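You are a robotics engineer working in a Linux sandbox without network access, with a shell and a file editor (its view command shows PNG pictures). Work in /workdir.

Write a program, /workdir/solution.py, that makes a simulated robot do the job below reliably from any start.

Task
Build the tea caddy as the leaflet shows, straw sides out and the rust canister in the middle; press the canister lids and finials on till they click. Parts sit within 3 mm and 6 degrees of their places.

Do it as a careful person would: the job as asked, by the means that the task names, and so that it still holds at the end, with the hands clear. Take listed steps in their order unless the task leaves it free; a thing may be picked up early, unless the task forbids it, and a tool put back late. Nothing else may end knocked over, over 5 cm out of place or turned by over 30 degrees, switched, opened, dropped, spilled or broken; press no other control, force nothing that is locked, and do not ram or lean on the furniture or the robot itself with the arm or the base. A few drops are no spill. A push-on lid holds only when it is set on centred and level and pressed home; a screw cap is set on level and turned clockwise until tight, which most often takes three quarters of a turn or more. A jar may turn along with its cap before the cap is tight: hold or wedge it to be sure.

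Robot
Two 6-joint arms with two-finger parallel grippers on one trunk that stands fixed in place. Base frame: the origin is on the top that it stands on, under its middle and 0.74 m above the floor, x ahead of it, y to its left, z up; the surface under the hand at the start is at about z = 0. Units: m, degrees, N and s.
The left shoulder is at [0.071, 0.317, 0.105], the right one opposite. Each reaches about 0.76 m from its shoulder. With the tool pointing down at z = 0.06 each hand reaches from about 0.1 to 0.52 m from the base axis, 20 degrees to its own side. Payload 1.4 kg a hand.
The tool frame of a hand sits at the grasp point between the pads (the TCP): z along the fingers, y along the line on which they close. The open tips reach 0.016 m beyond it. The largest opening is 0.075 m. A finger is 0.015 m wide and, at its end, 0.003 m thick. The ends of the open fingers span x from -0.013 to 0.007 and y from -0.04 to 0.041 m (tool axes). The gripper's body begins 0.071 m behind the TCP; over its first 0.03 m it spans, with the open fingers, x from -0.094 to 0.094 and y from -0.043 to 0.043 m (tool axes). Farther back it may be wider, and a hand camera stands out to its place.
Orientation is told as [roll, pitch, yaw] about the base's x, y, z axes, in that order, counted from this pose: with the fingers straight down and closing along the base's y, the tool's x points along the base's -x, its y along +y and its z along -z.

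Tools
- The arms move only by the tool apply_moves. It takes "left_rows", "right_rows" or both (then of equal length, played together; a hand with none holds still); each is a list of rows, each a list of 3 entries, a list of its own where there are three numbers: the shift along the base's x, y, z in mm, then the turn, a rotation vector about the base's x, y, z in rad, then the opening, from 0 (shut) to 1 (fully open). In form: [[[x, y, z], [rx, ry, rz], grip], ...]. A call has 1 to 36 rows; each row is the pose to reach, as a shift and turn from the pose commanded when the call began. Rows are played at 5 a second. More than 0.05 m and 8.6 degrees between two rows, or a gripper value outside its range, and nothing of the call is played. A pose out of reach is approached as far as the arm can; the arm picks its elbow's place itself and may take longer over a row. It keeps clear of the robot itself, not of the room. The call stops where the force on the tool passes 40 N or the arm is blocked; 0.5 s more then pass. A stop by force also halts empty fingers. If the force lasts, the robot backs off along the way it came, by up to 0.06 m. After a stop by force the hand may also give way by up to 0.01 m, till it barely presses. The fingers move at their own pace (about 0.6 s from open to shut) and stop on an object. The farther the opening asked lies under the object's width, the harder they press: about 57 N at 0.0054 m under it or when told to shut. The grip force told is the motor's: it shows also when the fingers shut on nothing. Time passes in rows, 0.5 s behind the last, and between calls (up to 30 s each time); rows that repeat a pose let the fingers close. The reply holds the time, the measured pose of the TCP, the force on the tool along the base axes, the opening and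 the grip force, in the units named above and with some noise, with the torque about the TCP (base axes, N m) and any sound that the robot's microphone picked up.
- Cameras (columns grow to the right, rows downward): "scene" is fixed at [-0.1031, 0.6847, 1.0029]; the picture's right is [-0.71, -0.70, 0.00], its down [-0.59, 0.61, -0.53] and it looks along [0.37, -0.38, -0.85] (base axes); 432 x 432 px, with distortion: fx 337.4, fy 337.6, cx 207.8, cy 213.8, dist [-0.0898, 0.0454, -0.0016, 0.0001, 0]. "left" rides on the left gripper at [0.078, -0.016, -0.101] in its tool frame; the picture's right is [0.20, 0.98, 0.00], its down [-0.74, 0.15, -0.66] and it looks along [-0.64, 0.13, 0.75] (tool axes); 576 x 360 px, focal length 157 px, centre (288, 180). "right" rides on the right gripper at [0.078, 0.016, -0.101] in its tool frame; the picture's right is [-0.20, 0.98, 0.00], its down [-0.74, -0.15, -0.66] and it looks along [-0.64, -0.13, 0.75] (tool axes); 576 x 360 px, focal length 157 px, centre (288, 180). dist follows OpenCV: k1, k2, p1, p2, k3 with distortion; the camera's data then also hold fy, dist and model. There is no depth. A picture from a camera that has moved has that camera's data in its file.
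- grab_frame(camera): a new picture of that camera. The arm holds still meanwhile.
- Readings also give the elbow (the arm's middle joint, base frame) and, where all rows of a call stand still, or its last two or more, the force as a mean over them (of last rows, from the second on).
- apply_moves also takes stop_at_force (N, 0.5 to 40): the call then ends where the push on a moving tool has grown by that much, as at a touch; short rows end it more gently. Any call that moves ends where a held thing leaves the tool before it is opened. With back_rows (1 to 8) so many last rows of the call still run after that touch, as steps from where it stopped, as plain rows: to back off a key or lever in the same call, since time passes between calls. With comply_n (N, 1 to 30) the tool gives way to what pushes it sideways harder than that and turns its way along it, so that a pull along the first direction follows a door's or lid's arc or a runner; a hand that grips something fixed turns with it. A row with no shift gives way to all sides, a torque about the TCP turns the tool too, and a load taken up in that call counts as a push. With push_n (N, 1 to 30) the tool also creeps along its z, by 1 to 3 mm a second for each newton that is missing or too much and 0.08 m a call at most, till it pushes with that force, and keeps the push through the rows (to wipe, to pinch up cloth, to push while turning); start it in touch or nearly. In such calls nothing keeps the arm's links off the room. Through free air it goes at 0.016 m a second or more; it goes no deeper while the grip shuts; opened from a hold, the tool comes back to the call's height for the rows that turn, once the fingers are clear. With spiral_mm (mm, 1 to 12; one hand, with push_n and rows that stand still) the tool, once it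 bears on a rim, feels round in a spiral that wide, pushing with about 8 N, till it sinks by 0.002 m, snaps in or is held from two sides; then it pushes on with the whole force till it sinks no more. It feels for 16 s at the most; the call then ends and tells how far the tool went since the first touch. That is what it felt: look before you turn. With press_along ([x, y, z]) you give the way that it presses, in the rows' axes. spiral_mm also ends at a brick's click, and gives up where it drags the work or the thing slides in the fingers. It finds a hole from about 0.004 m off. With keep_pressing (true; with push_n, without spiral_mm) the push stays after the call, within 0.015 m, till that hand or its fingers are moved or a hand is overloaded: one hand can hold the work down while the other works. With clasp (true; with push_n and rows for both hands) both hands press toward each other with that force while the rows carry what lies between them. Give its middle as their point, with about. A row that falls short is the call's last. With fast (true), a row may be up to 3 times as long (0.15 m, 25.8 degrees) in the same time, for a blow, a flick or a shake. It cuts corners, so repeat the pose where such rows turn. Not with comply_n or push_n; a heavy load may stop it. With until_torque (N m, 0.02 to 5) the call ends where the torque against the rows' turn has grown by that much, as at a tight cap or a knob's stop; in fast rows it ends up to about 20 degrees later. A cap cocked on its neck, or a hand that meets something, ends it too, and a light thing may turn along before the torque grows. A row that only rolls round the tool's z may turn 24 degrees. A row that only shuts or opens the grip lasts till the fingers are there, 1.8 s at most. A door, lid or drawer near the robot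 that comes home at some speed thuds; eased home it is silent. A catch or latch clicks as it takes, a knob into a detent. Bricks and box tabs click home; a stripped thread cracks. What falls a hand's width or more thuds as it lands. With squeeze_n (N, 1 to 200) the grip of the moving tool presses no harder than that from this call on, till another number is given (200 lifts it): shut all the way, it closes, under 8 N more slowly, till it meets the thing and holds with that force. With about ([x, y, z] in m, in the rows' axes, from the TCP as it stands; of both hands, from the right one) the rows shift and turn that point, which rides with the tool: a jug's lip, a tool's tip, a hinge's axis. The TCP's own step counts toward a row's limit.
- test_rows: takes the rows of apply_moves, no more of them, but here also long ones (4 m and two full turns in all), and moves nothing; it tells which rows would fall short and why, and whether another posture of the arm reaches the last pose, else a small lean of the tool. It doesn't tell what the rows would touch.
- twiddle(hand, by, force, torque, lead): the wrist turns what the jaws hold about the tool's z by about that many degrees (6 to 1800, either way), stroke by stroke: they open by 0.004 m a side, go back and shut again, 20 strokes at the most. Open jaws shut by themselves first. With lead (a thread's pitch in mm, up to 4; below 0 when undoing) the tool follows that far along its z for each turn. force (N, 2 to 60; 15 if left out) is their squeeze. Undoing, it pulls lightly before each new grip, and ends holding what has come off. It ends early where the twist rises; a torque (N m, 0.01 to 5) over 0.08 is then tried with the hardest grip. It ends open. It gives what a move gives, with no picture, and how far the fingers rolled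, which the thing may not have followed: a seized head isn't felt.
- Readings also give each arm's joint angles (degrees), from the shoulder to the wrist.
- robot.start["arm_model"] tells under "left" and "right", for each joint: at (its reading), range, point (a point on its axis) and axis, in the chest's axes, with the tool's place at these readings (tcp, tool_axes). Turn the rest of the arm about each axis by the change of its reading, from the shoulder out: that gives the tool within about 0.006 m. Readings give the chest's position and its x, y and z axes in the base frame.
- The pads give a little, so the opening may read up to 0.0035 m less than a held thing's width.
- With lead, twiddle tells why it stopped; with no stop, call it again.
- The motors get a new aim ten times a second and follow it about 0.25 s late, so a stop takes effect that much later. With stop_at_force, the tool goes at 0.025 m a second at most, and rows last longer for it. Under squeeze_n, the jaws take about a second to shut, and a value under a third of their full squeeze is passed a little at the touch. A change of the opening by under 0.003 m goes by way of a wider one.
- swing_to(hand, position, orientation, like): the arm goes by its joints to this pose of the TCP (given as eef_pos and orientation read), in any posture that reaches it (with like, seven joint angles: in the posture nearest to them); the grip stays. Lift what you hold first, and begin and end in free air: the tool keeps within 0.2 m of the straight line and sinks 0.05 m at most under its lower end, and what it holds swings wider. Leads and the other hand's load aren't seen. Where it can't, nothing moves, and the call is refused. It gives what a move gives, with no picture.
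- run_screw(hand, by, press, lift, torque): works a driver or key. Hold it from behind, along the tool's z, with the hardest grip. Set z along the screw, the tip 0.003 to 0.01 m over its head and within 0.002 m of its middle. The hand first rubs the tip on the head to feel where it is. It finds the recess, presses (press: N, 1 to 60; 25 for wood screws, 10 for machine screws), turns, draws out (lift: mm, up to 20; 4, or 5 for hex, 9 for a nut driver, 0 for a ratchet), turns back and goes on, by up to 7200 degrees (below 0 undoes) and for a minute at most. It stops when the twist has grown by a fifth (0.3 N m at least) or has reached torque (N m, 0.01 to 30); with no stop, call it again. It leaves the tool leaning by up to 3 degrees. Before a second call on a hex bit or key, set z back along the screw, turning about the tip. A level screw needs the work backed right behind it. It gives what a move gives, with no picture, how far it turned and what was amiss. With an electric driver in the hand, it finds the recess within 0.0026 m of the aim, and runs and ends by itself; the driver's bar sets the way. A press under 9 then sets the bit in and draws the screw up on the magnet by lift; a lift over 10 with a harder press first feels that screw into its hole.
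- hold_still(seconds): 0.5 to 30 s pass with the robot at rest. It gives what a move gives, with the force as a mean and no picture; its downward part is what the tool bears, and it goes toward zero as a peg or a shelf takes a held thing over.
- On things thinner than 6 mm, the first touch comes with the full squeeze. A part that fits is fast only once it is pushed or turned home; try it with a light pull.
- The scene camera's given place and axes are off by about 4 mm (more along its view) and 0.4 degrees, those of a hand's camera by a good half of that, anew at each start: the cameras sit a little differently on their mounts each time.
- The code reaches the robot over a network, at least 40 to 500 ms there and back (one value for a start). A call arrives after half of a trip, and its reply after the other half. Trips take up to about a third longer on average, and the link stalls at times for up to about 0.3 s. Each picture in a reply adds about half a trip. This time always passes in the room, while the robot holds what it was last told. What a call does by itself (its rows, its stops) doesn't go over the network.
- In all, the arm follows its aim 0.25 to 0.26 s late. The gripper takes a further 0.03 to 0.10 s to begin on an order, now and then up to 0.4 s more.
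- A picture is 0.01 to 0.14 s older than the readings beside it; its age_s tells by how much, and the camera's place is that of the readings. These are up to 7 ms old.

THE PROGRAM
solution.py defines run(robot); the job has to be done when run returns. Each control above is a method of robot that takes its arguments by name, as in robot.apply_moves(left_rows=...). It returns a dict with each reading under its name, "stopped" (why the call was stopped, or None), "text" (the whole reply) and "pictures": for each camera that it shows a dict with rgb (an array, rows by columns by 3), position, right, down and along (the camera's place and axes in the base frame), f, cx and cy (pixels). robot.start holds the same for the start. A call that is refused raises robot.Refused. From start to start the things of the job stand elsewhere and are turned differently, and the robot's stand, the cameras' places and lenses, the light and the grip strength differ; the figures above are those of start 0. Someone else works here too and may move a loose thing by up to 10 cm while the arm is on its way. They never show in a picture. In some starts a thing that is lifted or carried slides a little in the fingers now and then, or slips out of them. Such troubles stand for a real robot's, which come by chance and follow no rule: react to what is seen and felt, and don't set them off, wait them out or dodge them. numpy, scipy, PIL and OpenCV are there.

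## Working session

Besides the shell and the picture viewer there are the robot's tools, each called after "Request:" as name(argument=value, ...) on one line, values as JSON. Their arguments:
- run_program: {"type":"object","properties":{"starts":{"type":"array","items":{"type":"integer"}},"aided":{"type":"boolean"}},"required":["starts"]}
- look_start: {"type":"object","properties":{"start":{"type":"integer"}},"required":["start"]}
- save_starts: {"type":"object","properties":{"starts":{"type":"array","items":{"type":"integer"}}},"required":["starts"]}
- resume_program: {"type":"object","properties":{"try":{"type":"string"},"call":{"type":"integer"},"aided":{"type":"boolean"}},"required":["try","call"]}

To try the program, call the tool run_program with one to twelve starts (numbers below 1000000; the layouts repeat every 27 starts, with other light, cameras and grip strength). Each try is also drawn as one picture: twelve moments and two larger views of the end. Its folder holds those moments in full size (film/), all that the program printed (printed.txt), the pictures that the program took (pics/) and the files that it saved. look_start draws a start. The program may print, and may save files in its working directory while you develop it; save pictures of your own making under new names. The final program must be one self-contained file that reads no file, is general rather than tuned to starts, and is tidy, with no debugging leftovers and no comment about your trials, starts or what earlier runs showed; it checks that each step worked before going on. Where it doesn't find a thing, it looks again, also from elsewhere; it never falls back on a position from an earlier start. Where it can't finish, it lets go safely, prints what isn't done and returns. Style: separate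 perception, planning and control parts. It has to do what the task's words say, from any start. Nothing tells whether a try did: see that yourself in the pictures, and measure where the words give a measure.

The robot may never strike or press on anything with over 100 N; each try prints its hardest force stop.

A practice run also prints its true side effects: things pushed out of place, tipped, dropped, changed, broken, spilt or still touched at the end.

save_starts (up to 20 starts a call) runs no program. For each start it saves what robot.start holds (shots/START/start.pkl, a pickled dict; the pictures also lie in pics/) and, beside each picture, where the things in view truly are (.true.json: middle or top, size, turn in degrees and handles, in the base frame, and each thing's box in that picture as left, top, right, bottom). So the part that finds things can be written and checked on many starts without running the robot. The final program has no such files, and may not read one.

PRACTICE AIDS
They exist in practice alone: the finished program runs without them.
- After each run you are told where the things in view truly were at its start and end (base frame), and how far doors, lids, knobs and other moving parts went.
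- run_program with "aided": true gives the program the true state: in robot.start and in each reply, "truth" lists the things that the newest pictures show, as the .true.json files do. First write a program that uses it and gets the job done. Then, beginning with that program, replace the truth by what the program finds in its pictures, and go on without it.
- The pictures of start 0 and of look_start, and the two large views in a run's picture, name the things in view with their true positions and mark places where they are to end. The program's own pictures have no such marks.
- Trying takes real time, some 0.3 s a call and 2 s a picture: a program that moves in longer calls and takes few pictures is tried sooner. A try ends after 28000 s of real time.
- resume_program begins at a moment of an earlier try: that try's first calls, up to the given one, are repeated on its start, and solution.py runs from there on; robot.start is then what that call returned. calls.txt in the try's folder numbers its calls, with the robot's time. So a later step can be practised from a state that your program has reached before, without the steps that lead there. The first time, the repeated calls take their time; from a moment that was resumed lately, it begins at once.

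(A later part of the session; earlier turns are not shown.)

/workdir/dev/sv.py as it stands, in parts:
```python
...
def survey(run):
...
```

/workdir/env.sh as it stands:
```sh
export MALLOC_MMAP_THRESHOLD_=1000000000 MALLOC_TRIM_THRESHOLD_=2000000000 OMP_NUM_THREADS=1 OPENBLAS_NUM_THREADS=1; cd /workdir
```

```bash
cd /workdir; cat src/e_scene.py src/f_find.py
```

```text
# =============================================================================
# Perception: where everything is, as one Kalman filter over the things and the arms' errors
# =============================================================================

def spreads(level, height, tilt, yaw):
    """Standard deviations of a pose, given in mm and degrees."""
    return np.array([level * MM, level * MM, height * MM, tilt * DEG, tilt * DEG, yaw * DEG])


class Thing:
    """A shape with a place: on the table, on another thing or in a hand."""

    def __init__(self, name, shape, local, parent=None):
        self.name, self.shape, self.local, self.parent, self.slot = name, shape, local, parent, None
        self.seen = None

    @property
    def pose(self):
        return self.parent.pose @ self.local if self.parent else self.local

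    def sway(self, count):
        """How the filter's errors move this thing, told about the origin."""
        slopes = self.parent.sway(count) if self.parent else np.zeros((6, count))
        if self.slot:
            slopes[:, self.slot] += in_axes(self.pose)
        return slopes

    def correct(self, step):
        self.local = self.local @ stepped(step)


class Hand:
    """Where a hand truly is: its reading, put right for the joints' offsets, sag and play and for the base's lean."""
    OFFSET, SAG, PLAY, BASE, STRAY = (slice(6 * i, 6 * i + 6) for i in range(5))
    MASSES = 1.3, 1.0, 0.45, 0.4, 0.7
    STRAY_SPREAD = spreads(0.6, 0.6, 0.13, 0.15)

    def __init__(self, start, side):
        self.side, self.chain, self.slot, self.grey = side, Chain(start, side), None, np.full(3, 1 / 3)
        self.values = np.zeros(30)
        self.values[self.SAG] = np.array([0, 0.04, 0.06, 0.27, 0.55, 0.3]) * DEG
        self.values[self.PLAY] = np.array([-0.1, 0, 0, 0, -0.02, -0.04]) * DEG
        self.spread = np.r_[np.array([1, 1.2, 1.2, 2.5, 2.5, 2.5]) * DEG, np.array([0.01, 0.03, 0.06, 0.15, 0.3, 0.4]) * DEG,
                            np.full(6, 0.05 * DEG), spreads(4, 3, 0.8, 0.3), self.STRAY_SPREAD]
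        self.reading, self.gripper = (self.chain.rest, np.zeros(6), OPEN), Thing("gripper", None, np.eye(4), self)
        self.take(self.read(start))
        shot = start["pictures"][side]
        lens = frame(Rotation.from_matrix(np.transpose([shot["right"], shot["down"], shot["along"]])).as_matrix(),
                     shot["position"])
        self.camera = Thing("camera", None, inverse(self.told) @ lens, self)

    def read(self, reply):
        """The joint angles, the side of its play that each joint lies on, and the opening."""
        turned = Rotation.from_euler("xyz", reply[self.side + "_orientation"], degrees=True).as_matrix()
        angles = self.chain.solve(frame(turned @ FINGERS_DOWN, reply[self.side + "_eef_pos"]))[0][0]
        sides = np.clip(self.reading[1] + (angles - self.reading[0]) / (0.2 * DEG), -1, 1)
        return angles, sides, reply[self.side + "_gripper_width"]

    def take(self, reading):
        self.reading = reading
        self.angles, self.sides, self.width = reading
        self.gripper.shape = gripper(self.width / MM)
        self.told, self.load = self.chain.forward(self.angles)[0][0], self.loads(self.angles)[0]
        self.correct(0)

    def loads(self, angles):
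        """The torque of gravity on each joint."""
        tools, points, axes = self.chain.forward(angles)
        centres = np.concatenate([(points[:, 1:5] + points[:, 2:6]) / 2, (tools @ (0.008, 0, -0.09, 1))[:, None, :3]], 1)
        moments = np.cross(centres[:, None] - points[:, :, None], np.outer(self.MASSES, (0, 0, -9.8)))
        return (np.einsum("njmk,njk->njm", moments, axes) * np.triu(np.ones((6, 5)), -1)).sum(2)

    def bias(self, load):
        return self.values[self.OFFSET] + self.values[self.SAG] * load + self.values[self.PLAY] * self.sides

    def angles_for(self, poses):
        """The readings at which the hand truly has these poses, and how far they keep from the joints' ends."""
        poses = np.reshape(poses, (-1, 4, 4)).copy()
        poses[:, :3, :3] = turn(-self.values[self.STRAY][3:]) @ poses[:, :3, :3]
        poses[:, :3, 3] -= self.values[self.STRAY][:3]
        angles, margin = self.chain.solve(inverse(self.base) @ poses)
        angles = angles - self.bias(self.loads(angles))
        return angles, np.minimum(margin, self.chain.slack(angles))

    def poses_at(self, angles):
        """The true poses of the tool and places of the joints at these readings."""
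        angles = np.atleast_2d(angles)
        tools, points, _ = self.chain.forward(angles + self.bias(self.loads(angles)))
        tools = self.base @ tools
        tools[:, :3, 3] += self.values[self.STRAY][:3]
        return tools, apply(self.base, points)

    def correct(self, step):
        self.values = self.values + step
        self.base = nudged(upright(*self.chain.foot), self.values[self.BASE]) @ upright(*-self.chain.foot)
        tool, points, axes = (a[0] for a in self.chain.forward(self.angles + self.bias(self.load)))
        self.pose = nudged(self.base @ tool, self.values[self.STRAY])
        points, axes = apply(self.base, points), axes @ self.base[:3, :3].T
        screws = np.vstack([np.cross(points, axes).T, axes.T])
        self.slopes = np.hstack([screws, screws * self.load, screws * self.sides,
                                 pivot(np.r_[self.chain.foot, 0]), pivot(self.pose[:3, 3])])

    def sway(self, count):
        slopes = np.zeros((6, count))
        slopes[:, self.slot] = self.slopes
        return slopes


class Scene:
    def __init__(self, start):
        self.doubt, self.members, self.things = np.zeros((0, 0)), [], []
        self.hands = {side: Hand(start, side) for side in ("left", "right")}
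        self.distrust_hands()

    def distrust_hands(self):
        for hand in self.hands.values():
            self.restart(hand, np.diag(hand.spread ** 2))
            self.restart(hand.camera, np.diag(spreads(2, 2, 0.3, 0.3) ** 2))

    def restart(self, member, doubt):
        """Forgets what is known of a member's error, and gives it this covariance."""
        if member.slot is None:
            member.slot = slice(len(self.doubt), len(self.doubt) + len(doubt))
            self.doubt = np.pad(self.doubt, (0, len(doubt)))
            self.members.append(member)
        self.doubt[member.slot], self.doubt[:, member.slot] = 0, 0
        self.doubt[member.slot, member.slot] = doubt

    def put(self, thing, pose, spread, parent=None):
        """Takes the thing to be at this pose, with these deviations along the base's axes, and to ride on parent."""
        thing.parent, thing.local = parent, inverse(parent.pose) @ pose if parent else pose
        self.restart(thing, in_own_axes(pose, spread))
        if thing not in self.things:
            self.things.append(thing)

    def loosen(self, thing, spread):
        """Allows for the thing having shifted by about this much."""
        self.doubt[thing.slot, thing.slot] += in_own_axes(thing.pose, spread)

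    def follow(self, hand, reading):
        """Takes a hand's new reading. The error that its model leaves fades as the joints turn."""
        kept = np.exp(-size(reading[0] - hand.angles) / 0.5)
        stray = np.arange(len(self.doubt))[hand.slot][hand.STRAY]
        self.doubt[stray] *= kept
        self.doubt[:, stray] *= kept
        self.doubt[stray, stray] += (1 - kept ** 2) * hand.STRAY_SPREAD ** 2
        hand.values[hand.STRAY] *= kept
        hand.take(reading)

    def bodies(self, picture):
        return self.things + [picture.hand.gripper]

    def outline(self, picture, thing):
        bodies = self.bodies(picture)
        return Outline(picture, picture.hand.camera.pose, [(b.pose, b.shape) for b in bodies], bodies.index(thing))

    def observe(self, picture, things=None):
        """Fits things to a picture, the largest first, and notes in each thing's `seen` whether it was there."""
        self.follow(picture.hand, picture.reading)
        lens = inverse(picture.hand.camera.pose)
        spots = {thing: apply(lens @ thing.pose, thing.shape.centre) for thing in things or self.things}
        for thing in sorted(spots, key=lambda t: -t.shape.radius / size(spots[t])):
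            large = thing.shape.radius / size(spots[thing]) * picture.focal
            thing.seen = self.fit(picture, thing) if large > 4 and picture.shows(spots[thing], -large) else None
        picture.camera, picture.own = picture.hand.camera.pose, [(picture.hand.pose, picture.hand.gripper.shape)]

    def fit(self, picture, thing):
        """Whether the thing is about where it is thought to be; None if too little of it is in view."""
        camera, count = picture.hand.camera, len(self.doubt)
        outline, view = self.outline(picture, thing), inverse(camera.pose) @ thing.pose
        if outline.bold.sum() < 8:
            return None
        slopes = np.linalg.solve(in_axes(thing.pose), thing.sway(count) - camera.sway(count))
        linked = self.doubt @ slopes.T
        doubt = slopes @ linked + 1e-12 * np.eye(6)
        step, blur = np.zeros(6), outline.blur(view, doubt)
        if blur > 2.5:
            step = grope([(outline, view)], doubt, blur)[0]
            bodies = self.bodies(picture)
            placed = [(b.pose, b.shape) for b in bodies[:-1]]
            moved = thing.pose @ inverse(view @ stepped(step))
            placed += [(moved @ inverse(camera.pose) @ b.pose, b.shape) for b in bodies[-1:]]
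            outline = Outline(picture, moved, placed, bodies.index(thing))
            if outline.bold.sum() < 8:
                return None
        reaches = np.minimum((4, 3, 2, 1.5), max(1.5, 1 + 2.5 * blur))
        step, information, share = outline.fit(view, doubt, step, reaches)
        pull = np.linalg.solve(doubt, step)
        thing.last = dict(share=share, contrast=outline.contrast((view @ stepped(step))[None], 2)[0], chi=step @ pull,
                          blur=blur, n=int(outline.bold.sum()), outline=outline)
        if share < 0.45 or thing.last["contrast"] < 0.3 or step @ pull > 40:
            return False
        self.doubt -= linked @ np.linalg.solve(information @ doubt + np.eye(6), information @ linked.T)
        self.doubt = (self.doubt + self.doubt.T) / 2
        errors = linked @ pull
        for member in self.members:
            member.correct(errors[member.slot])
        return True


# =============================================================================
# Perception: finding things whose place is not known
# =============================================================================

class Search:
    """Looks for shapes in pictures, leaving out the pixels that known things account for."""
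    CELL = 0.0025

    def __init__(self, scene, pictures, low=(-0.05, -0.45), high=(0.85, 0.9), without=()):
        self.low, self.cells = np.array(low), np.ceil((np.array(high) - low) / self.CELL).astype(int)
        self.placed = [(thing.pose, thing.shape) for thing in scene.things if thing not in without]
        self.views = []
        for picture in pictures:
            grid = np.stack(np.meshgrid(*(np.arange(0.5, n, 2) for n in picture.extent)), -1)
            rays = picture.rays(grid).reshape(-1, 3) @ picture.camera[:3, :3].T
            self.views.append((picture, rays, (picture.tint[..., 2] > 0.2 * np.log(55)).astype(np.float32)))
            self.mask(self.views[-1], self.placed + picture.own)

    @staticmethod
    def mask(view, placed):
        picture, rays, free = view
        hidden = (cast(picture.camera[:3, 3], rays, placed)[3] >= 0).reshape(picture.extent[::-1] // 2).astype(np.uint8)
        free[cv2.dilate(cv2.resize(hidden, tuple(picture.extent), interpolation=cv2.INTER_NEAREST), np.ones((3, 3))) > 0] = 0

    def account_for(self, pose, shape):
        self.placed.append((pose, shape))
        for view in self.views:
            self.mask(view, [(pose, shape)])

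    def plan(self, images, height):
        """What the pictures agree on in a level plane, seen from above."""
        total, weight = 0, 1e-3
        x, y = np.meshgrid(*(low + self.CELL * np.arange(n, dtype=np.float32) for low, n in zip(self.low, self.cells)))
        plane = np.array([[self.CELL, 0, self.low[0]], [0, self.CELL, self.low[1]], [0, 0, height], [0, 0, 1]])
        for (picture, _, free), image in zip(self.views, images):
            lens = np.array([[picture.focal, 0, picture.middle[0]], [0, picture.focal, picture.middle[1]], [0, 0, 1]])
            mapping, eye = lens @ inverse(picture.camera)[:3] @ plane, picture.camera[:3, 3]
            warped = cv2.warpPerspective(np.dstack([image * free, free]), mapping, tuple(self.cells),
                                         flags=cv2.INTER_LINEAR | cv2.WARP_INVERSE_MAP)
            ahead = (x - eye[0]) * picture.camera[0, 2] + (y - eye[1]) * picture.camera[1, 2] + (height - eye[2]) * picture.camera[2, 2]
            near = (ahead > 0.02) * 0.09 / np.maximum((x - eye[0]) ** 2 + (y - eye[1]) ** 2 + (height - eye[2]) ** 2, 0.04)
            total, weight = total + near * warped[..., 0], weight + near * warped[..., 1]
        return (total / (weight + 0.1)).astype(np.float32)

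    def guesses(self, shape, rest, count, floor=0.0):
        """The poses where the shape's cross-sections best match what is seen, with their scores."""
        images = [picture.likeness({solid.stuff for solid in shape.solids}) for picture, _, _ in self.views]
        plans = [self.plan(images, floor + level) for level in rest.levels]
        reach = int((shape.radius + size(apply(rest.pose, shape.centre)[:2]) + 0.012) / self.CELL)
        grid = np.stack(np.meshgrid(*[np.arange(-reach, reach + 1) * self.CELL] * 2), -1)
        scores = []
        for yaw in rest.yaws:
            score = 0
            for level, plan in zip(rest.levels, plans):
                local = apply(inverse(upright(yaw=yaw) @ rest.pose), np.dstack([grid, np.full(grid.shape[:2], level)]))
                distance = np.min([solid.distance(local) for solid in shape.solids], 0)
                inside, around = distance < 0.001, (distance > 0.004) & (distance < 0.011)
                score = score + cv2.filter2D(plan, -1, (inside / inside.sum() - around / around.sum()).astype(np.float32),
                                             borderType=cv2.BORDER_CONSTANT)
            scores.append(score / len(plans))
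        best, yaws, found = np.max(scores, 0), np.argmax(scores, 0), []
        while len(found) < count and best.max() > 0.12:
            row, column = np.unravel_index(best.argmax(), best.shape)
            place = self.low + self.CELL * np.array([column, row])
            found.append((float(best.max()), upright(*place, floor, rest.yaws[yaws[row, column]]) @ rest.pose))
            cv2.circle(best, (int(column), int(row)), int(np.clip(0.6 * shape.radius, 0.012, 0.04) / self.CELL), 0, -1)
        return found

    def test(self, shape, pose, spread):
        """Settles a guess on the nearest pictures. Gives how well its edges show there, and the better pose."""
        sights = []
        for picture, _, _ in sorted(self.views, key=lambda view: size(view[0].camera[:3, 3] - pose[:3, 3])):
            view = inverse(picture.camera) @ pose
            if len(sights) < 5 and picture.shows(apply(view, shape.centre), -0.5 * shape.radius / size(view[:3, 3]) * picture.focal):
                outline = Outline(picture, picture.camera, [(pose, shape)] + self.placed + picture.own, 0)
                sights += [(outline, view)] if outline.bold.sum() >= 8 else []
        if len(sights) < min(2, len(self.views)):
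            return 0.0, pose
        doubt = in_own_axes(pose, spread)
        step, score = grope(sights, doubt, max(outline.blur(view, doubt) for outline, view in sights), 300)
        return score, pose @ stepped(step)

    def best(self, shape, rests, count, floor=0.0):
        """Up to so many places of the shape, the surest first."""
        tested = []
        for rest in rests:
            turn_by = rest.yaws[1] / DEG if len(rest.yaws) > 1 else 0.1
            for _, pose in self.guesses(shape, rest, count + 3, floor):
                tested.append(self.test(shape, pose, spreads(shape.radius / MM / 25 + 2.5, 0.5, 0.3, min(turn_by, 0.4 / shape.radius))))
        found = []
        for score, pose in sorted(tested, key=lambda pair: -pair[0]):
            if score > 0.42 and all(size(apply(pose, shape.centre) - apply(other, shape.centre)) > 0.014 for _, other in found):
                found.append((score, pose))
        self.tested = tested
        return found[:count]


def in_own_axes(pose, spread):
    """The covariance, in a pose's own axes, of these deviations along the base's axes."""
    axes = np.kron(np.eye(2), pose[:3, :3])
    return axes.T @ np.diag(spread ** 2) @ axes


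class Rest:
    """A way of lying on the table, with the heights (mm) and turns at which to look for it."""

    def __init__(self, levels, period=0, step=15, pose=np.eye(4)):
        self.levels, self.yaws, self.pose = np.array(levels) * MM, np.arange(0, period or 1, step) * DEG, pose
```

```bash
cd /workdir; cat src/g_room.py src/i_arm.py; cat solution.py; cat dev/core.py dev/dv.py dev/rec.py dev/sv.py
```

```text
# =============================================================================
# Planning: keeping clear of things on the way
# =============================================================================

def hand_balls(side, width):
    """Balls (x, y, z, radius) in the tool's axes that fill the hand, opened to this width, and its camera."""
    half, balls = width / MM / 2, []
    levels, *columns = np.transpose(FINGER)
    for z in (14.8, 12, 8, 4, 0, -5, -10, -16, -23, -30, -38, -46, -55):
        back, front, thick = (np.interp(z, levels, column) for column in columns)
        radius, count = thick / 2, min(6, 1 + int(np.ceil((front - back - thick) / max(thick, 4))))
        balls += [(x, way * (half + radius), z, radius + max(0, -z / 25))
                  for x in np.linspace(back + radius, front - radius, count) for way in (1, -1)]
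    span = max(30, half + 12)
    balls += [(x, y, -78, 22) for x in (-80, -56, -32, -8) for y in np.linspace(-span, span, 4)]
    lens = -1 if side == "left" else 1
    balls += [(-44, 0, -115, 38), (-44, 0, -160, 42), (87, 18 * lens, -111, 21), (55, 12 * lens, -124, 18), (20, 0, -128, 20)]
    return np.array(balls) * MM


class Room:
    """What one arm has to keep clear of, as things stand now."""
    MARGIN = 0.015

    def __init__(self, scene, hand, width, load=None, without=(), extra=()):
        self.hand, self.balls = hand, hand_balls(hand.side, width)
        if load:
            cargo = load.shape.balls
            self.balls = np.vstack([self.balls, np.c_[apply(load.local, cargo[:, :3]), cargo[:, 3]]])
        self.placed = [(thing.pose, thing.shape) for thing in scene.things if thing is not load and thing not in without]
        self.placed += [(np.eye(4), MAST), *extra] + [(upright(*h.chain.foot), FOOT) for h in scene.hands.values()]
        self.placed += [(h.pose, OTHER_HAND) for h in scene.hands.values() if h is not hand]

    def clearance(self, angles):
        """The least distance of the arm from anything, for each set of joint angles; far is told as 0.03."""
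        tools, joints = self.hand.poses_at(angles)
        links = [joints[:, a] + share * (joints[:, b] - joints[:, a])
                 for a, b, shares in ((1, 2, (0.5, 0.75)), (2, 3, (0, 0.25, 0.5, 0.75, 1)), (3, 4, (1,))) for share in shares]
        points = np.concatenate([self.balls[:, :3] @ tools[:, :3, :3].transpose(0, 2, 1) + tools[:, None, :3, 3],
                                 np.stack(links, 1)], 1).reshape(-1, 3)
        radii = np.tile(np.r_[self.balls[:, 3], np.full(len(links), 0.04)], len(tools))
        least = np.minimum(points[:, 2] - radii, 0.03)
        for pose, shape in self.placed:
            offsets = points - apply(pose, shape.centre)
            close = np.flatnonzero(np.einsum("ij,ij->i", offsets, offsets) < (shape.radius + radii + 0.03) ** 2)
            local = apply(inverse(pose), points[close])
            for solid in shape.hull if len(close) else ():
                least[close] = np.minimum(least[close], solid.distance(local) - radii[close])
        return least.reshape(len(tools), -1).min(1)

    def lofted(self, angles, height):
        """The posture with the tool raised to this height, leant outward and drawn in no more than it has to be."""
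        pose = self.hand.poses_at(angles)[0][0]
        if pose[2, 3] >= height:
            return angles
        out = np.r_[unit(pose[:2, 3] - self.hand.chain.foot), 0]
        ways = sorted(itertools.product(range(0, 65, 5), range(0, 200, 20)), key=lambda way: way[0] + way[1] / 2)
        poses = [nudged(pose, np.r_[-out * inward * MM, np.cross(out, (0, 0, lean * DEG))]) for lean, inward in ways]
        postures, margins = self.hand.angles_for(raised(np.array(poses), height - pose[2, 3]))
        enough = min(2 * DEG, self.hand.chain.slack(angles) - 0.5 * DEG)
        return postures[np.argmax(margins > enough)] if margins.max() > enough else angles

    def shortfall(self, corners):
        """By how much a way through these postures comes too close to things; near its ends less room is asked."""
        path = joined(self.hand, corners, 0.012, 4 * DEG)
        room, places = self.clearance(path), self.hand.poses_at(path)[0][:, :3, 3]
        ends = [min(room[i], 0.004) - 0.001 + 0.2 * np.linalg.norm(places - places[i], axis=1) for i in (0, -1)]
        return (np.minimum(self.MARGIN, np.minimum(*ends)) - room).max()

    def way_to(self, goal):
        """The postures to pass through on a clear way from where the arm is, or None."""
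        start, best = self.hand.angles, (0.008, None)
        heights = (0, 0.11, 0.15, 0.19, 0.24, 0.3)
        ups, downs = ([self.lofted(end, height) for height in heights] for end in (start, goal))
        ways = [[start, ups[i], downs[j], goal] for i, j in
                sorted(itertools.product(range(6), repeat=2), key=lambda pair: sum(pair) + 2 * abs(pair[0] - pair[1]))]
        ways += [[start, ups[i], ups[j], np.r_[ups[j][0], DRAWN_IN, ups[j][5]], np.r_[downs[j][0], DRAWN_IN, downs[j][5]],
                  downs[j], downs[k], goal] for i, j, k in ((3, 3, 3), (1, 3, 1), (0, 0, 0), (1, 4, 3), (3, 4, 1), (2, 5, 2))]
        tried = set()
        for way in ways:
            way = [b for a, b in zip([None] + way, way) if a is None or size(a - b) > 1e-6]
            if np.array(way).tobytes() not in tried:
                tried.add(np.array(way).tobytes())
                best = min(best, (self.shortfall(way), way), key=lambda found: found[0])
                if best[0] <= 0:
                    break
        return best[1]


DRAWN_IN = np.array([-25, 95, 75, 90]) * DEG


def joined(hand, corners, length, angle):
    """Postures along straight lines between joint angles, so close that the tool moves and turns at most so much."""
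    path = [corners[0]]
    for start, end in zip(corners, corners[1:]):
        tools = hand.chain.forward(np.linspace(start, end, 9))[0]
        shifts = np.linalg.norm(np.diff(tools[:, :3, 3], axis=0), axis=1)
        turns = Rotation.from_matrix(tools[1:, :3, :3] @ tools[:-1, :3, :3].transpose(0, 2, 1)).magnitude()
        count = int(np.ceil(8 * max(shifts.max() / length, turns.max() / angle, 0.01)))
        path += list(np.linspace(start, end, count + 1)[1:])


def straight(start, end, length, angle=3 * DEG):
    """Poses along a straight line, without its start."""
    step = gap(start, end)
    count = int(np.ceil(max(size(step[:3]) / length, size(step[3:]) / angle, 0.01)))
    return np.array([nudged(start, step * (i + 1) / count) for i in range(count)])


# =============================================================================
# Control
# =============================================================================

class Trouble(Exception):
    """A step did not go as planned."""


class Arm:
    """Moves one arm to true poses, leading each joint by what its friction holds it back."""
    FRICTION = np.array([0.17, 0.25, 0.32, 0.28, 0.2, 0.26]) * DEG

    def __init__(self, robot, scene, side):
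        self.robot, self.scene, self.side, self.hand = robot, scene, side, scene.hands[side]
        self.aim, self.droop, self.opening, self.load = self.hand.angles, np.zeros(6), OPEN, None
        self.reply = robot.start

    def note(self, reply):
        self.reply = reply
        self.scene.follow(self.hand, self.hand.read(reply))
        return reply

    @property
    def force(self):
        return np.array(self.reply[self.side + "_force"])

    def play(self, aims, **options):
        """Commands these joint angles, one to a row. Tells whether all rows were played."""
        for first in range(0, len(aims), 36):
            rows = np.array([self.aim, *aims[first:first + 36]])
            start, *poses = self.hand.chain.forward(rows)[0]
            steps = [gap(start, pose) for pose in poses]
            moves = [[list(step[:3] / MM), list(step[3:]), self.opening / OPEN] for step in steps]
            reply = self.note(self.robot.apply_moves(**{self.side + "_rows": moves}, **options))
            self.aim = rows[-1]
            if reply["stopped"] or "push_n" in options or "comply_n" in options or abs(self.aim - self.hand.angles).max() > 0.1:
                self.aim = self.hand.angles + self.droop
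            if reply["stopped"]:
                return False
        return True

    def trace(self, path, free=True, **options):
        """Takes the joints' readings along a path."""
        aims, aim, last = [], self.aim, self.hand.angles
        for angles in path:
            moving = abs(angles - last) > 0.06 * DEG
            aim = np.where(moving, angles + self.droop + self.FRICTION * np.sign(angles - last), aim)
            last = np.where(moving, angles, last)
            aims.append(aim)
        asked = abs(path[-1] - self.hand.angles) > 0.06 * DEG
        done = self.play(np.clip(aims, self.hand.chain.low, self.hand.chain.high), **options)
        if done and free:
            self.droop = np.clip(self.droop + 0.5 * asked * np.clip(last - self.hand.angles, -DEG, DEG), -2 * DEG, 2 * DEG)
        return done

    def travel(self, goal, extra=()):
        """Goes to a posture by a way that keeps clear of things."""
        width = max(self.opening, self.hand.width)
        corners = Room(self.scene, self.hand, width, self.load, extra=extra).way_to(goal)
        if corners is None:
            raise Trouble("no clear way for the " + self.side + " arm")
        path = []
        for leg in zip(corners, corners[1:]):
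            path += [*joined(self.hand, leg, 0.03, 7 * DEG)[1:], leg[1]]
        if not self.trace(np.array(path)):
            raise Trouble("the " + self.side + " arm was stopped on its way")

    def slide(self, pose, step=0.012, **options):
        """Goes to a pose in a straight line."""
        path, margins = self.hand.angles_for(straight(self.hand.pose, pose, step))
        if margins.min() < -1.5 * DEG:
            raise Trouble("out of the " + self.side + " arm's reach")
        return self.trace(path, **options)

    def grip(self, opening, **options):
        self.opening = float(np.clip(opening, 0, OPEN))
        self.play([self.aim], **options)

    def look(self):
        picture = Picture(self.robot.grab_frame(camera=self.side)["pictures"][self.side], self.hand)
        self.hand.grey = picture.grey
        return picture
import sys,time; sys.path.insert(0,'/workdir/dev')
from core import *
from rec import *
VIEWS={'left':[[-90,-20,100,80,40,80],[-60,-10,110,70,50,100],[-40,-10,90,80,40,100],[-40,-20,120,80,50,80],[20,-20,100,80,100,50],[50,-30,100,70,100,-100],[-20,10,90,80,130,-80],[-70,-20,100,80,70,-80]],
'right':[[20,0,90,80,40,20],[-60,0,100,80,40,100],[-30,-30,110,70,60,-90],[70,-10,100,80,130,-100]]}
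def run(robot):
    robot=Rec(robot); sc=Scene(robot.start); np.set_printoptions(precision=2,suppress=True)
    A={s:Arm(robot,sc,s) for s in VIEWS}
    for s,a in A.items():
        a.trace(joined(a.hand,[a.hand.angles,Room(sc,a.hand,OPEN).lofted(a.hand.angles,.2)],.02,7*DEG)[1:])
    for s,a in A.items():
        for v in VIEWS[s]:
            t=time.time(); a.travel(np.array(v)*DEG,[(np.eye(4),CLUTTER)]); t1=time.time(); a.look()
            log(s,a.hand.angles/DEG-v,a.droop/DEG,a.reply['time'],round(t1-t,1),round(robot.dt,1))
import glob as _g
exec(compile(''.join(open(f).read() for f in sorted(_g.glob('/workdir/src/[a-z]_*.py'))),'/workdir/dev/_all.py','exec'))
# development helpers
import sys; sys.path.insert(0,'/workdir/dev')
from core import *
import pickle,time
np.set_printoptions(linewidth=220,suppress=True,precision=2)
def tile(ims,cols,path):
    H=max(i.shape[0] for i in ims); W=max(i.shape[1] for i in ims); o=np.zeros((H*((len(ims)+cols-1)//cols),W*cols,3),np.uint8)
    for k,i in enumerate(ims): o[(k//cols)*H:(k//cols)*H+i.shape[0],(k%cols)*W:(k%cols)*W+i.shape[1]]=i
    cv2.imwrite(path,o)
def overlay(scene,pic,scale=2,around=None,half=40,things=None,label=''):
    im=np.clip((pic.image[...,::-1]/255.)**0.7*255,0,255).astype(np.uint8)
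    im=cv2.resize(im,None,fx=scale,fy=scale,interpolation=cv2.INTER_CUBIC); lens=inverse(pic.hand.camera.pose)
    for t in things or scene.bodies(pic):
        try: o=scene.outline(pic,t)
        except Exception as e: continue
        if not len(o): continue
        off,cl=o.match(lens@t.pose,1.5)
        for uv,c,f in zip(pic.project(apply(lens@t.pose,o.points)),cl,off):
            p=((uv+.5)*scale-.5).round().astype(int)
            cv2.rectangle(im,tuple(p),tuple(p+(1 if scale>3 else 0)),(0,255,0) if c>0.15 and abs(f)<.9 else (255,0,255),-1)
    if around is not None:
        u,v=pic.project(apply(lens,around)).astype(int); u=np.clip(u,half,576-half); v=np.clip(v,half,360-half); im=im[(v-half)*scale:(v+half)*scale,(u-half)*scale:(u+half)*scale]
    im=np.ascontiguousarray(im[::-1,::-1]); cv2.putText(im,label,(3,14),0,.45,(0,255,255),1); return im
def fake_reply(e,side):
    return {side+'_orientation':Rotation.from_matrix(e['R']@FINGERS_DOWN).as_euler('xyz',degrees=True),side+'_eef_pos':e['p'],side+'_gripper_width':e['w']}
def truth_pose(t): return upright(*t['centre'][:2],t['foot_top_z'][0],t['yaw']*DEG)
# records every call of a run (development only)
import pickle,time,cv2,numpy as np
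def log(*a): print(*a,file=open('log.txt','a'))
class Rec:
    def __init__(s,robot):
        s._r=robot; s.start=robot.start; s.Refused=robot.Refused; s.n=0; s.f=open('calls.pkl','wb'); pickle.dump(('start',{},s.start),s.f)
    def __getattr__(s,name):
        def call(**kw):
            s.n+=1; t=time.time(); rep=getattr(s._r,name)(**kw); s.dt=time.time()-t
            pickle.dump((name,kw,{k:v for k,v in rep.items()}),s.f); s.f.flush(); return rep
        return call
def load(run):
    f=open(f'/workdir/runs/{run}/calls.pkl','rb'); out=[]
    while True:
        try: out.append(pickle.load(f))
        except (EOFError,pickle.UnpicklingError): return out
from dv import *
from rec import load
def survey(run):
    calls=load(run); start=calls[0][2]; sc=Scene(start); pics=[]; T={}
    for name,kw,rep in calls:
        for t in rep.get('truth') or []: T[t['name'],*t['centre']]=t
        if name=='apply_moves':
            h=sc.hands['left' if 'left_rows' in kw else 'right']; h.take(h.read(rep))
        elif name=='grab_frame':
            h=sc.hands[kw['camera']]; p=Picture(rep['pictures'][h.side],h); h.grey=p.grey; pics.append(p)
            p.camera,p.own=h.camera.pose,[(h.pose,h.gripper.shape)]
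    return sc,pics,list(T.values())
if __name__=='__main__':
  ims=[]
  for s in (0,2,5,9,18,21):
    sc,pics,T=survey(f'008_start{s}'); t0=time.time(); pl=Thing('plinth',PLINTH,None); R=Rest([15],180,10)
    G=[(g[0],i,g[1]) for i,p in enumerate(pics[:5]) for g in Search(sc,[p]).guesses(PLINTH,R,1)]
    print(s,[(round(g[0],2),g[1],g[2][:2,3].round(3).tolist(),round(yaw_of(g[2])/DEG)) for g in G],T[0]['centre'],T[0]['yaw'])
    g=max(G,key=lambda g:g[0]); sc.put(pl,g[2],spreads(12,.05,.03,5))
    for rep in range(2):
        o=[]
        for p in [pics[g[1]]]*(1-rep)+pics[:8]:
            sc.observe(p,[p.hand.gripper]); gs=p.hand.gripper.last['share']; sc.observe(p); o.append(f"{pl.seen} {gs:.2f}/{pl.last['share']:.2f}/{pl.last['contrast']:.2f}/{pl.last['blur']:.0f}/{pl.last['chi']:.0f}")
        print('  ',' '.join(o),pl.pose[:2,3]*1000,yaw_of(pl.pose)/DEG)
        if not rep: sc.distrust_hands(); sc.put(pl,pl.pose,spreads(3,.05,.03,1))
    S=Search(sc,pics[:8]); f=S.best(LEAFLET,[Rest([8,60],360,6)],1); print('  leaflet',[(round(a,2),p[:2,3].round(3).tolist(),round(yaw_of(p)/DEG)) for a,p in S.tested],round(time.time()-t0,1))
    lf=Thing('leaf',LEAFLET,None); sc.put(lf,max(S.tested,key=lambda a:a[0])[1],spreads(1,1,1,1))
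    for p in pics[6:7]: sc.follow(p.hand,p.reading); ims.append(overlay(sc,p,1))
  tile(ims,3,'v/a.png')
```

View /workdir/start0/pics/000_scene.png

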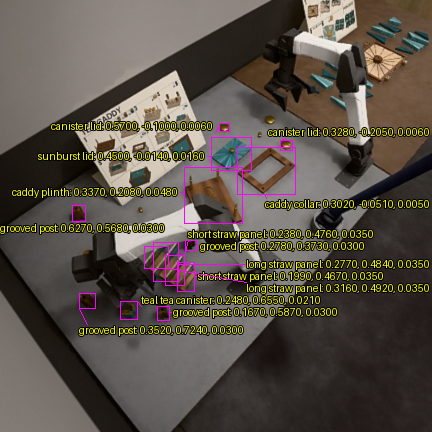

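```bash
cd /workdir; ls runs runs/008_start0 runs/008_start0/pics | head -80; cat vv.py vr.py; . ./env.sh; python - <<'E'
import sys; sys.path.insert(0,'dev')
from sv import *
sc,pics,T=survey('008_start0')
for t in T: print(t)
E
```

```text
runs:
003_start0
004_start0
005_start1
005_start13
005_start3
006_start13
007_start13
008_start0
008_start18
008_start2
008_start21
008_start5
008_start9

runs/008_start0:
calls.pkl
calls.txt
film
film.png
log.txt
pics
printed.txt
solution.py

runs/008_start0/pics:
000_left.json
000_left.png
000_right.json
000_right.png
000_scene.json
000_scene.png
005_left.json
005_left.png
007_left.json
007_left.png
010_left.json
010_left.png
012_left.json
012_left.png
015_left.json
015_left.png
018_left.json
018_left.png
020_left.json
020_left.png
023_left.json
023_left.png
025_right.json
025_right.png
028_right.json
028_right.png
031_right.json
031_right.png
033_right.json
033_right.png
import sys, cv2, numpy as np
# usage: vv.py out scale path[:x0,y0,x1,y1] ...
out=sys.argv[1]; s=float(sys.argv[2]); ims=[]
cols=int(sys.argv[3])
for a in sys.argv[4:]:
    p,*c=a.split(':')
    im=cv2.imread(p)
    if c:
        x0,y0,x1,y1=map(int,c[0].split(',')); im=im[y0:y1,x0:x1]
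    im=cv2.resize(im,None,fx=s,fy=s,interpolation=cv2.INTER_CUBIC)
    ims.append(im)
H=max(i.shape[0] for i in ims); W=max(i.shape[1] for i in ims)
rows=(len(ims)+cols-1)//cols
o=np.zeros((H*rows,W*cols,3),np.uint8)
for k,i in enumerate(ims):
    o[(k//cols)*H:(k//cols)*H+i.shape[0],(k%cols)*W:(k%cols)*W+i.shape[1]]=i
cv2.imwrite(out,o)
import sys, cv2, numpy as np
# like vv.py but hand pictures are turned upright (180 deg); crops are given in the turned picture
out=sys.argv[1]; s=float(sys.argv[2]); ims=[]
cols=int(sys.argv[3])
for a in sys.argv[4:]:
    p,*c=a.split(':')
    im=cv2.imread(p)
    if im.shape[:2]==(360,576): im=im[::-1,::-1]
    if c:
        x0,y0,x1,y1=map(int,c[0].split(',')); im=im[y0:y1,x0:x1]
    im=cv2.resize(im,None,fx=s,fy=s,interpolation=cv2.INTER_CUBIC)
    cv2.putText(im,p.split('/')[-1][:-4],(3,14),0,0.45,(0,255,0),1)
    ims.append(im)
H=max(i.shape[0] for i in ims); W=max(i.shape[1] for i in ims)
rows=(len(ims)+cols-1)//cols
o=np.zeros((H*rows,W*cols,3),np.uint8)
for k,i in enumerate(ims):
    o[(k//cols)*H:(k//cols)*H+i.shape[0],(k%cols)*W:(k%cols)*W+i.shape[1]]=i
cv2.imwrite(out,o)
{'name': 'caddy plinth', 'centre': [0.337, 0.208, 0.048], 'size': [0.2, 0.14, 0.096], 'yaw': -24.0, 'tilt': 0, 'foot_top_z': [0.0, 0.096]}
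{'name': 'teal tea canister', 'centre': [0.248, 0.655, 0.021], 'size': [0.041, 0.041, 0.042], 'yaw': 79.0, 'tilt': 0, 'foot_top_z': [0.0, 0.043]}
{'name': 'rust tea canister', 'centre': [0.473, 0.558, 0.021], 'size': [0.041, 0.041, 0.042], 'yaw': -1.0, 'tilt': 0, 'foot_top_z': [0.0, 0.043]}
{'name': 'golden tea canister', 'centre': [0.466, 0.636, 0.021], 'size': [0.041, 0.041, 0.042], 'yaw': -29.0, 'tilt': 0, 'foot_top_z': [0.0, 0.043]}
{'name': 'grooved post', 'centre': [0.167, 0.587, 0.03], 'size': [0.024, 0.024, 0.06], 'yaw': 61.0, 'tilt': 0, 'foot_top_z': [0.0, 0.06]}
{'name': 'grooved post', 'centre': [0.352, 0.724, 0.03], 'size': [0.024, 0.024, 0.06], 'yaw': -54.0, 'tilt': 0, 'foot_top_z': [0.0, 0.06]}
{'name': 'grooved post', 'centre': [0.627, 0.568, 0.03], 'size': [0.024, 0.024, 0.06], 'yaw': -30.0, 'tilt': 0, 'foot_top_z': [0.0, 0.06]}
{'name': 'grooved post', 'centre': [0.278, 0.373, 0.03], 'size': [0.024, 0.024, 0.06], 'yaw': 7.0, 'tilt': 0, 'foot_top_z': [0.0, 0.06]}
{'name': 'short straw panel', 'centre': [0.199, 0.467, 0.035], 'size': [0.082, 0.005, 0.059], 'yaw': -78.0, 'tilt': 0, 'foot_top_z': [0.005, 0.064]}
{'name': 'short straw panel', 'centre': [0.238, 0.476, 0.035], 'size': [0.082, 0.005, 0.059], 'yaw': -78.0, 'tilt': 0, 'foot_top_z': [0.005, 0.064]}
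{'name': 'long straw panel', 'centre': [0.277, 0.484, 0.035], 'size': [0.142, 0.005, 0.059], 'yaw': -78.0, 'tilt': 0, 'foot_top_z': [0.005, 0.064]}
{'name': 'long straw panel', 'centre': [0.316, 0.492, 0.035], 'size': [0.142, 0.005, 0.059], 'yaw': -78.0, 'tilt': 0, 'foot_top_z': [0.005, 0.064]}
{'name': 'caddy collar', 'centre': [0.302, -0.051, 0.005], 'size': [0.188, 0.128, 0.01], 'yaw': -91.0, 'tilt': 0, 'foot_top_z': [0.0, 0.01]}
{'name': 'sunburst lid', 'centre': [0.45, -0.014, 0.016], 'size': [0.141, 0.088, 0.031], 'yaw': -88.0, 'tilt': 0, 'foot_top_z': [0.0, 0.031]}
{'name': 'canister lid', 'centre': [0.328, -0.205, 0.006], 'size': [0.043, 0.043, 0.012], 'yaw': 166.0, 'tilt': 0, 'foot_top_z': [0.0, 0.012]}
{'name': 'canister lid', 'centre': [0.57, -0.1, 0.006], 'size': [0.043, 0.043, 0.012], 'yaw': -73.0, 'tilt': 0, 'foot_top_z': [0.0, 0.012]}
{'name': 'canister lid', 'centre': [0.464, -0.269, 0.006], 'size': [0.043, 0.043, 0.012], 'yaw': -4.0, 'tilt': 0, 'foot_top_z': [0.0, 0.012]}
{'name': 'brass finial', 'centre': [0.499, 0.402, 0.012], 'size': [0.015, 0.015, 0.023], 'yaw': 5.0, 'tilt': 0, 'foot_top_z': [0.0, 0.023]}
{'name': 'brass finial', 'centre': [0.369, 0.425, 0.012], 'size': [0.015, 0.015, 0.023], 'yaw': -69.0, 'tilt': 0, 'foot_top_z': [0.0, 0.023]}
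```

```bash
cd /workdir; . ./env.sh; python vr.py v/a.png 1 3 runs/008_start0/pics/00[5-9]_left.png runs/008_start0/pics/0[1-3]*.png; python vr.py v/b.png 1 3 runs/008_start18/pics/00[5-9]_left.png runs/008_start18/pics/0[1-3]*.png
```

```text
(no output)
```

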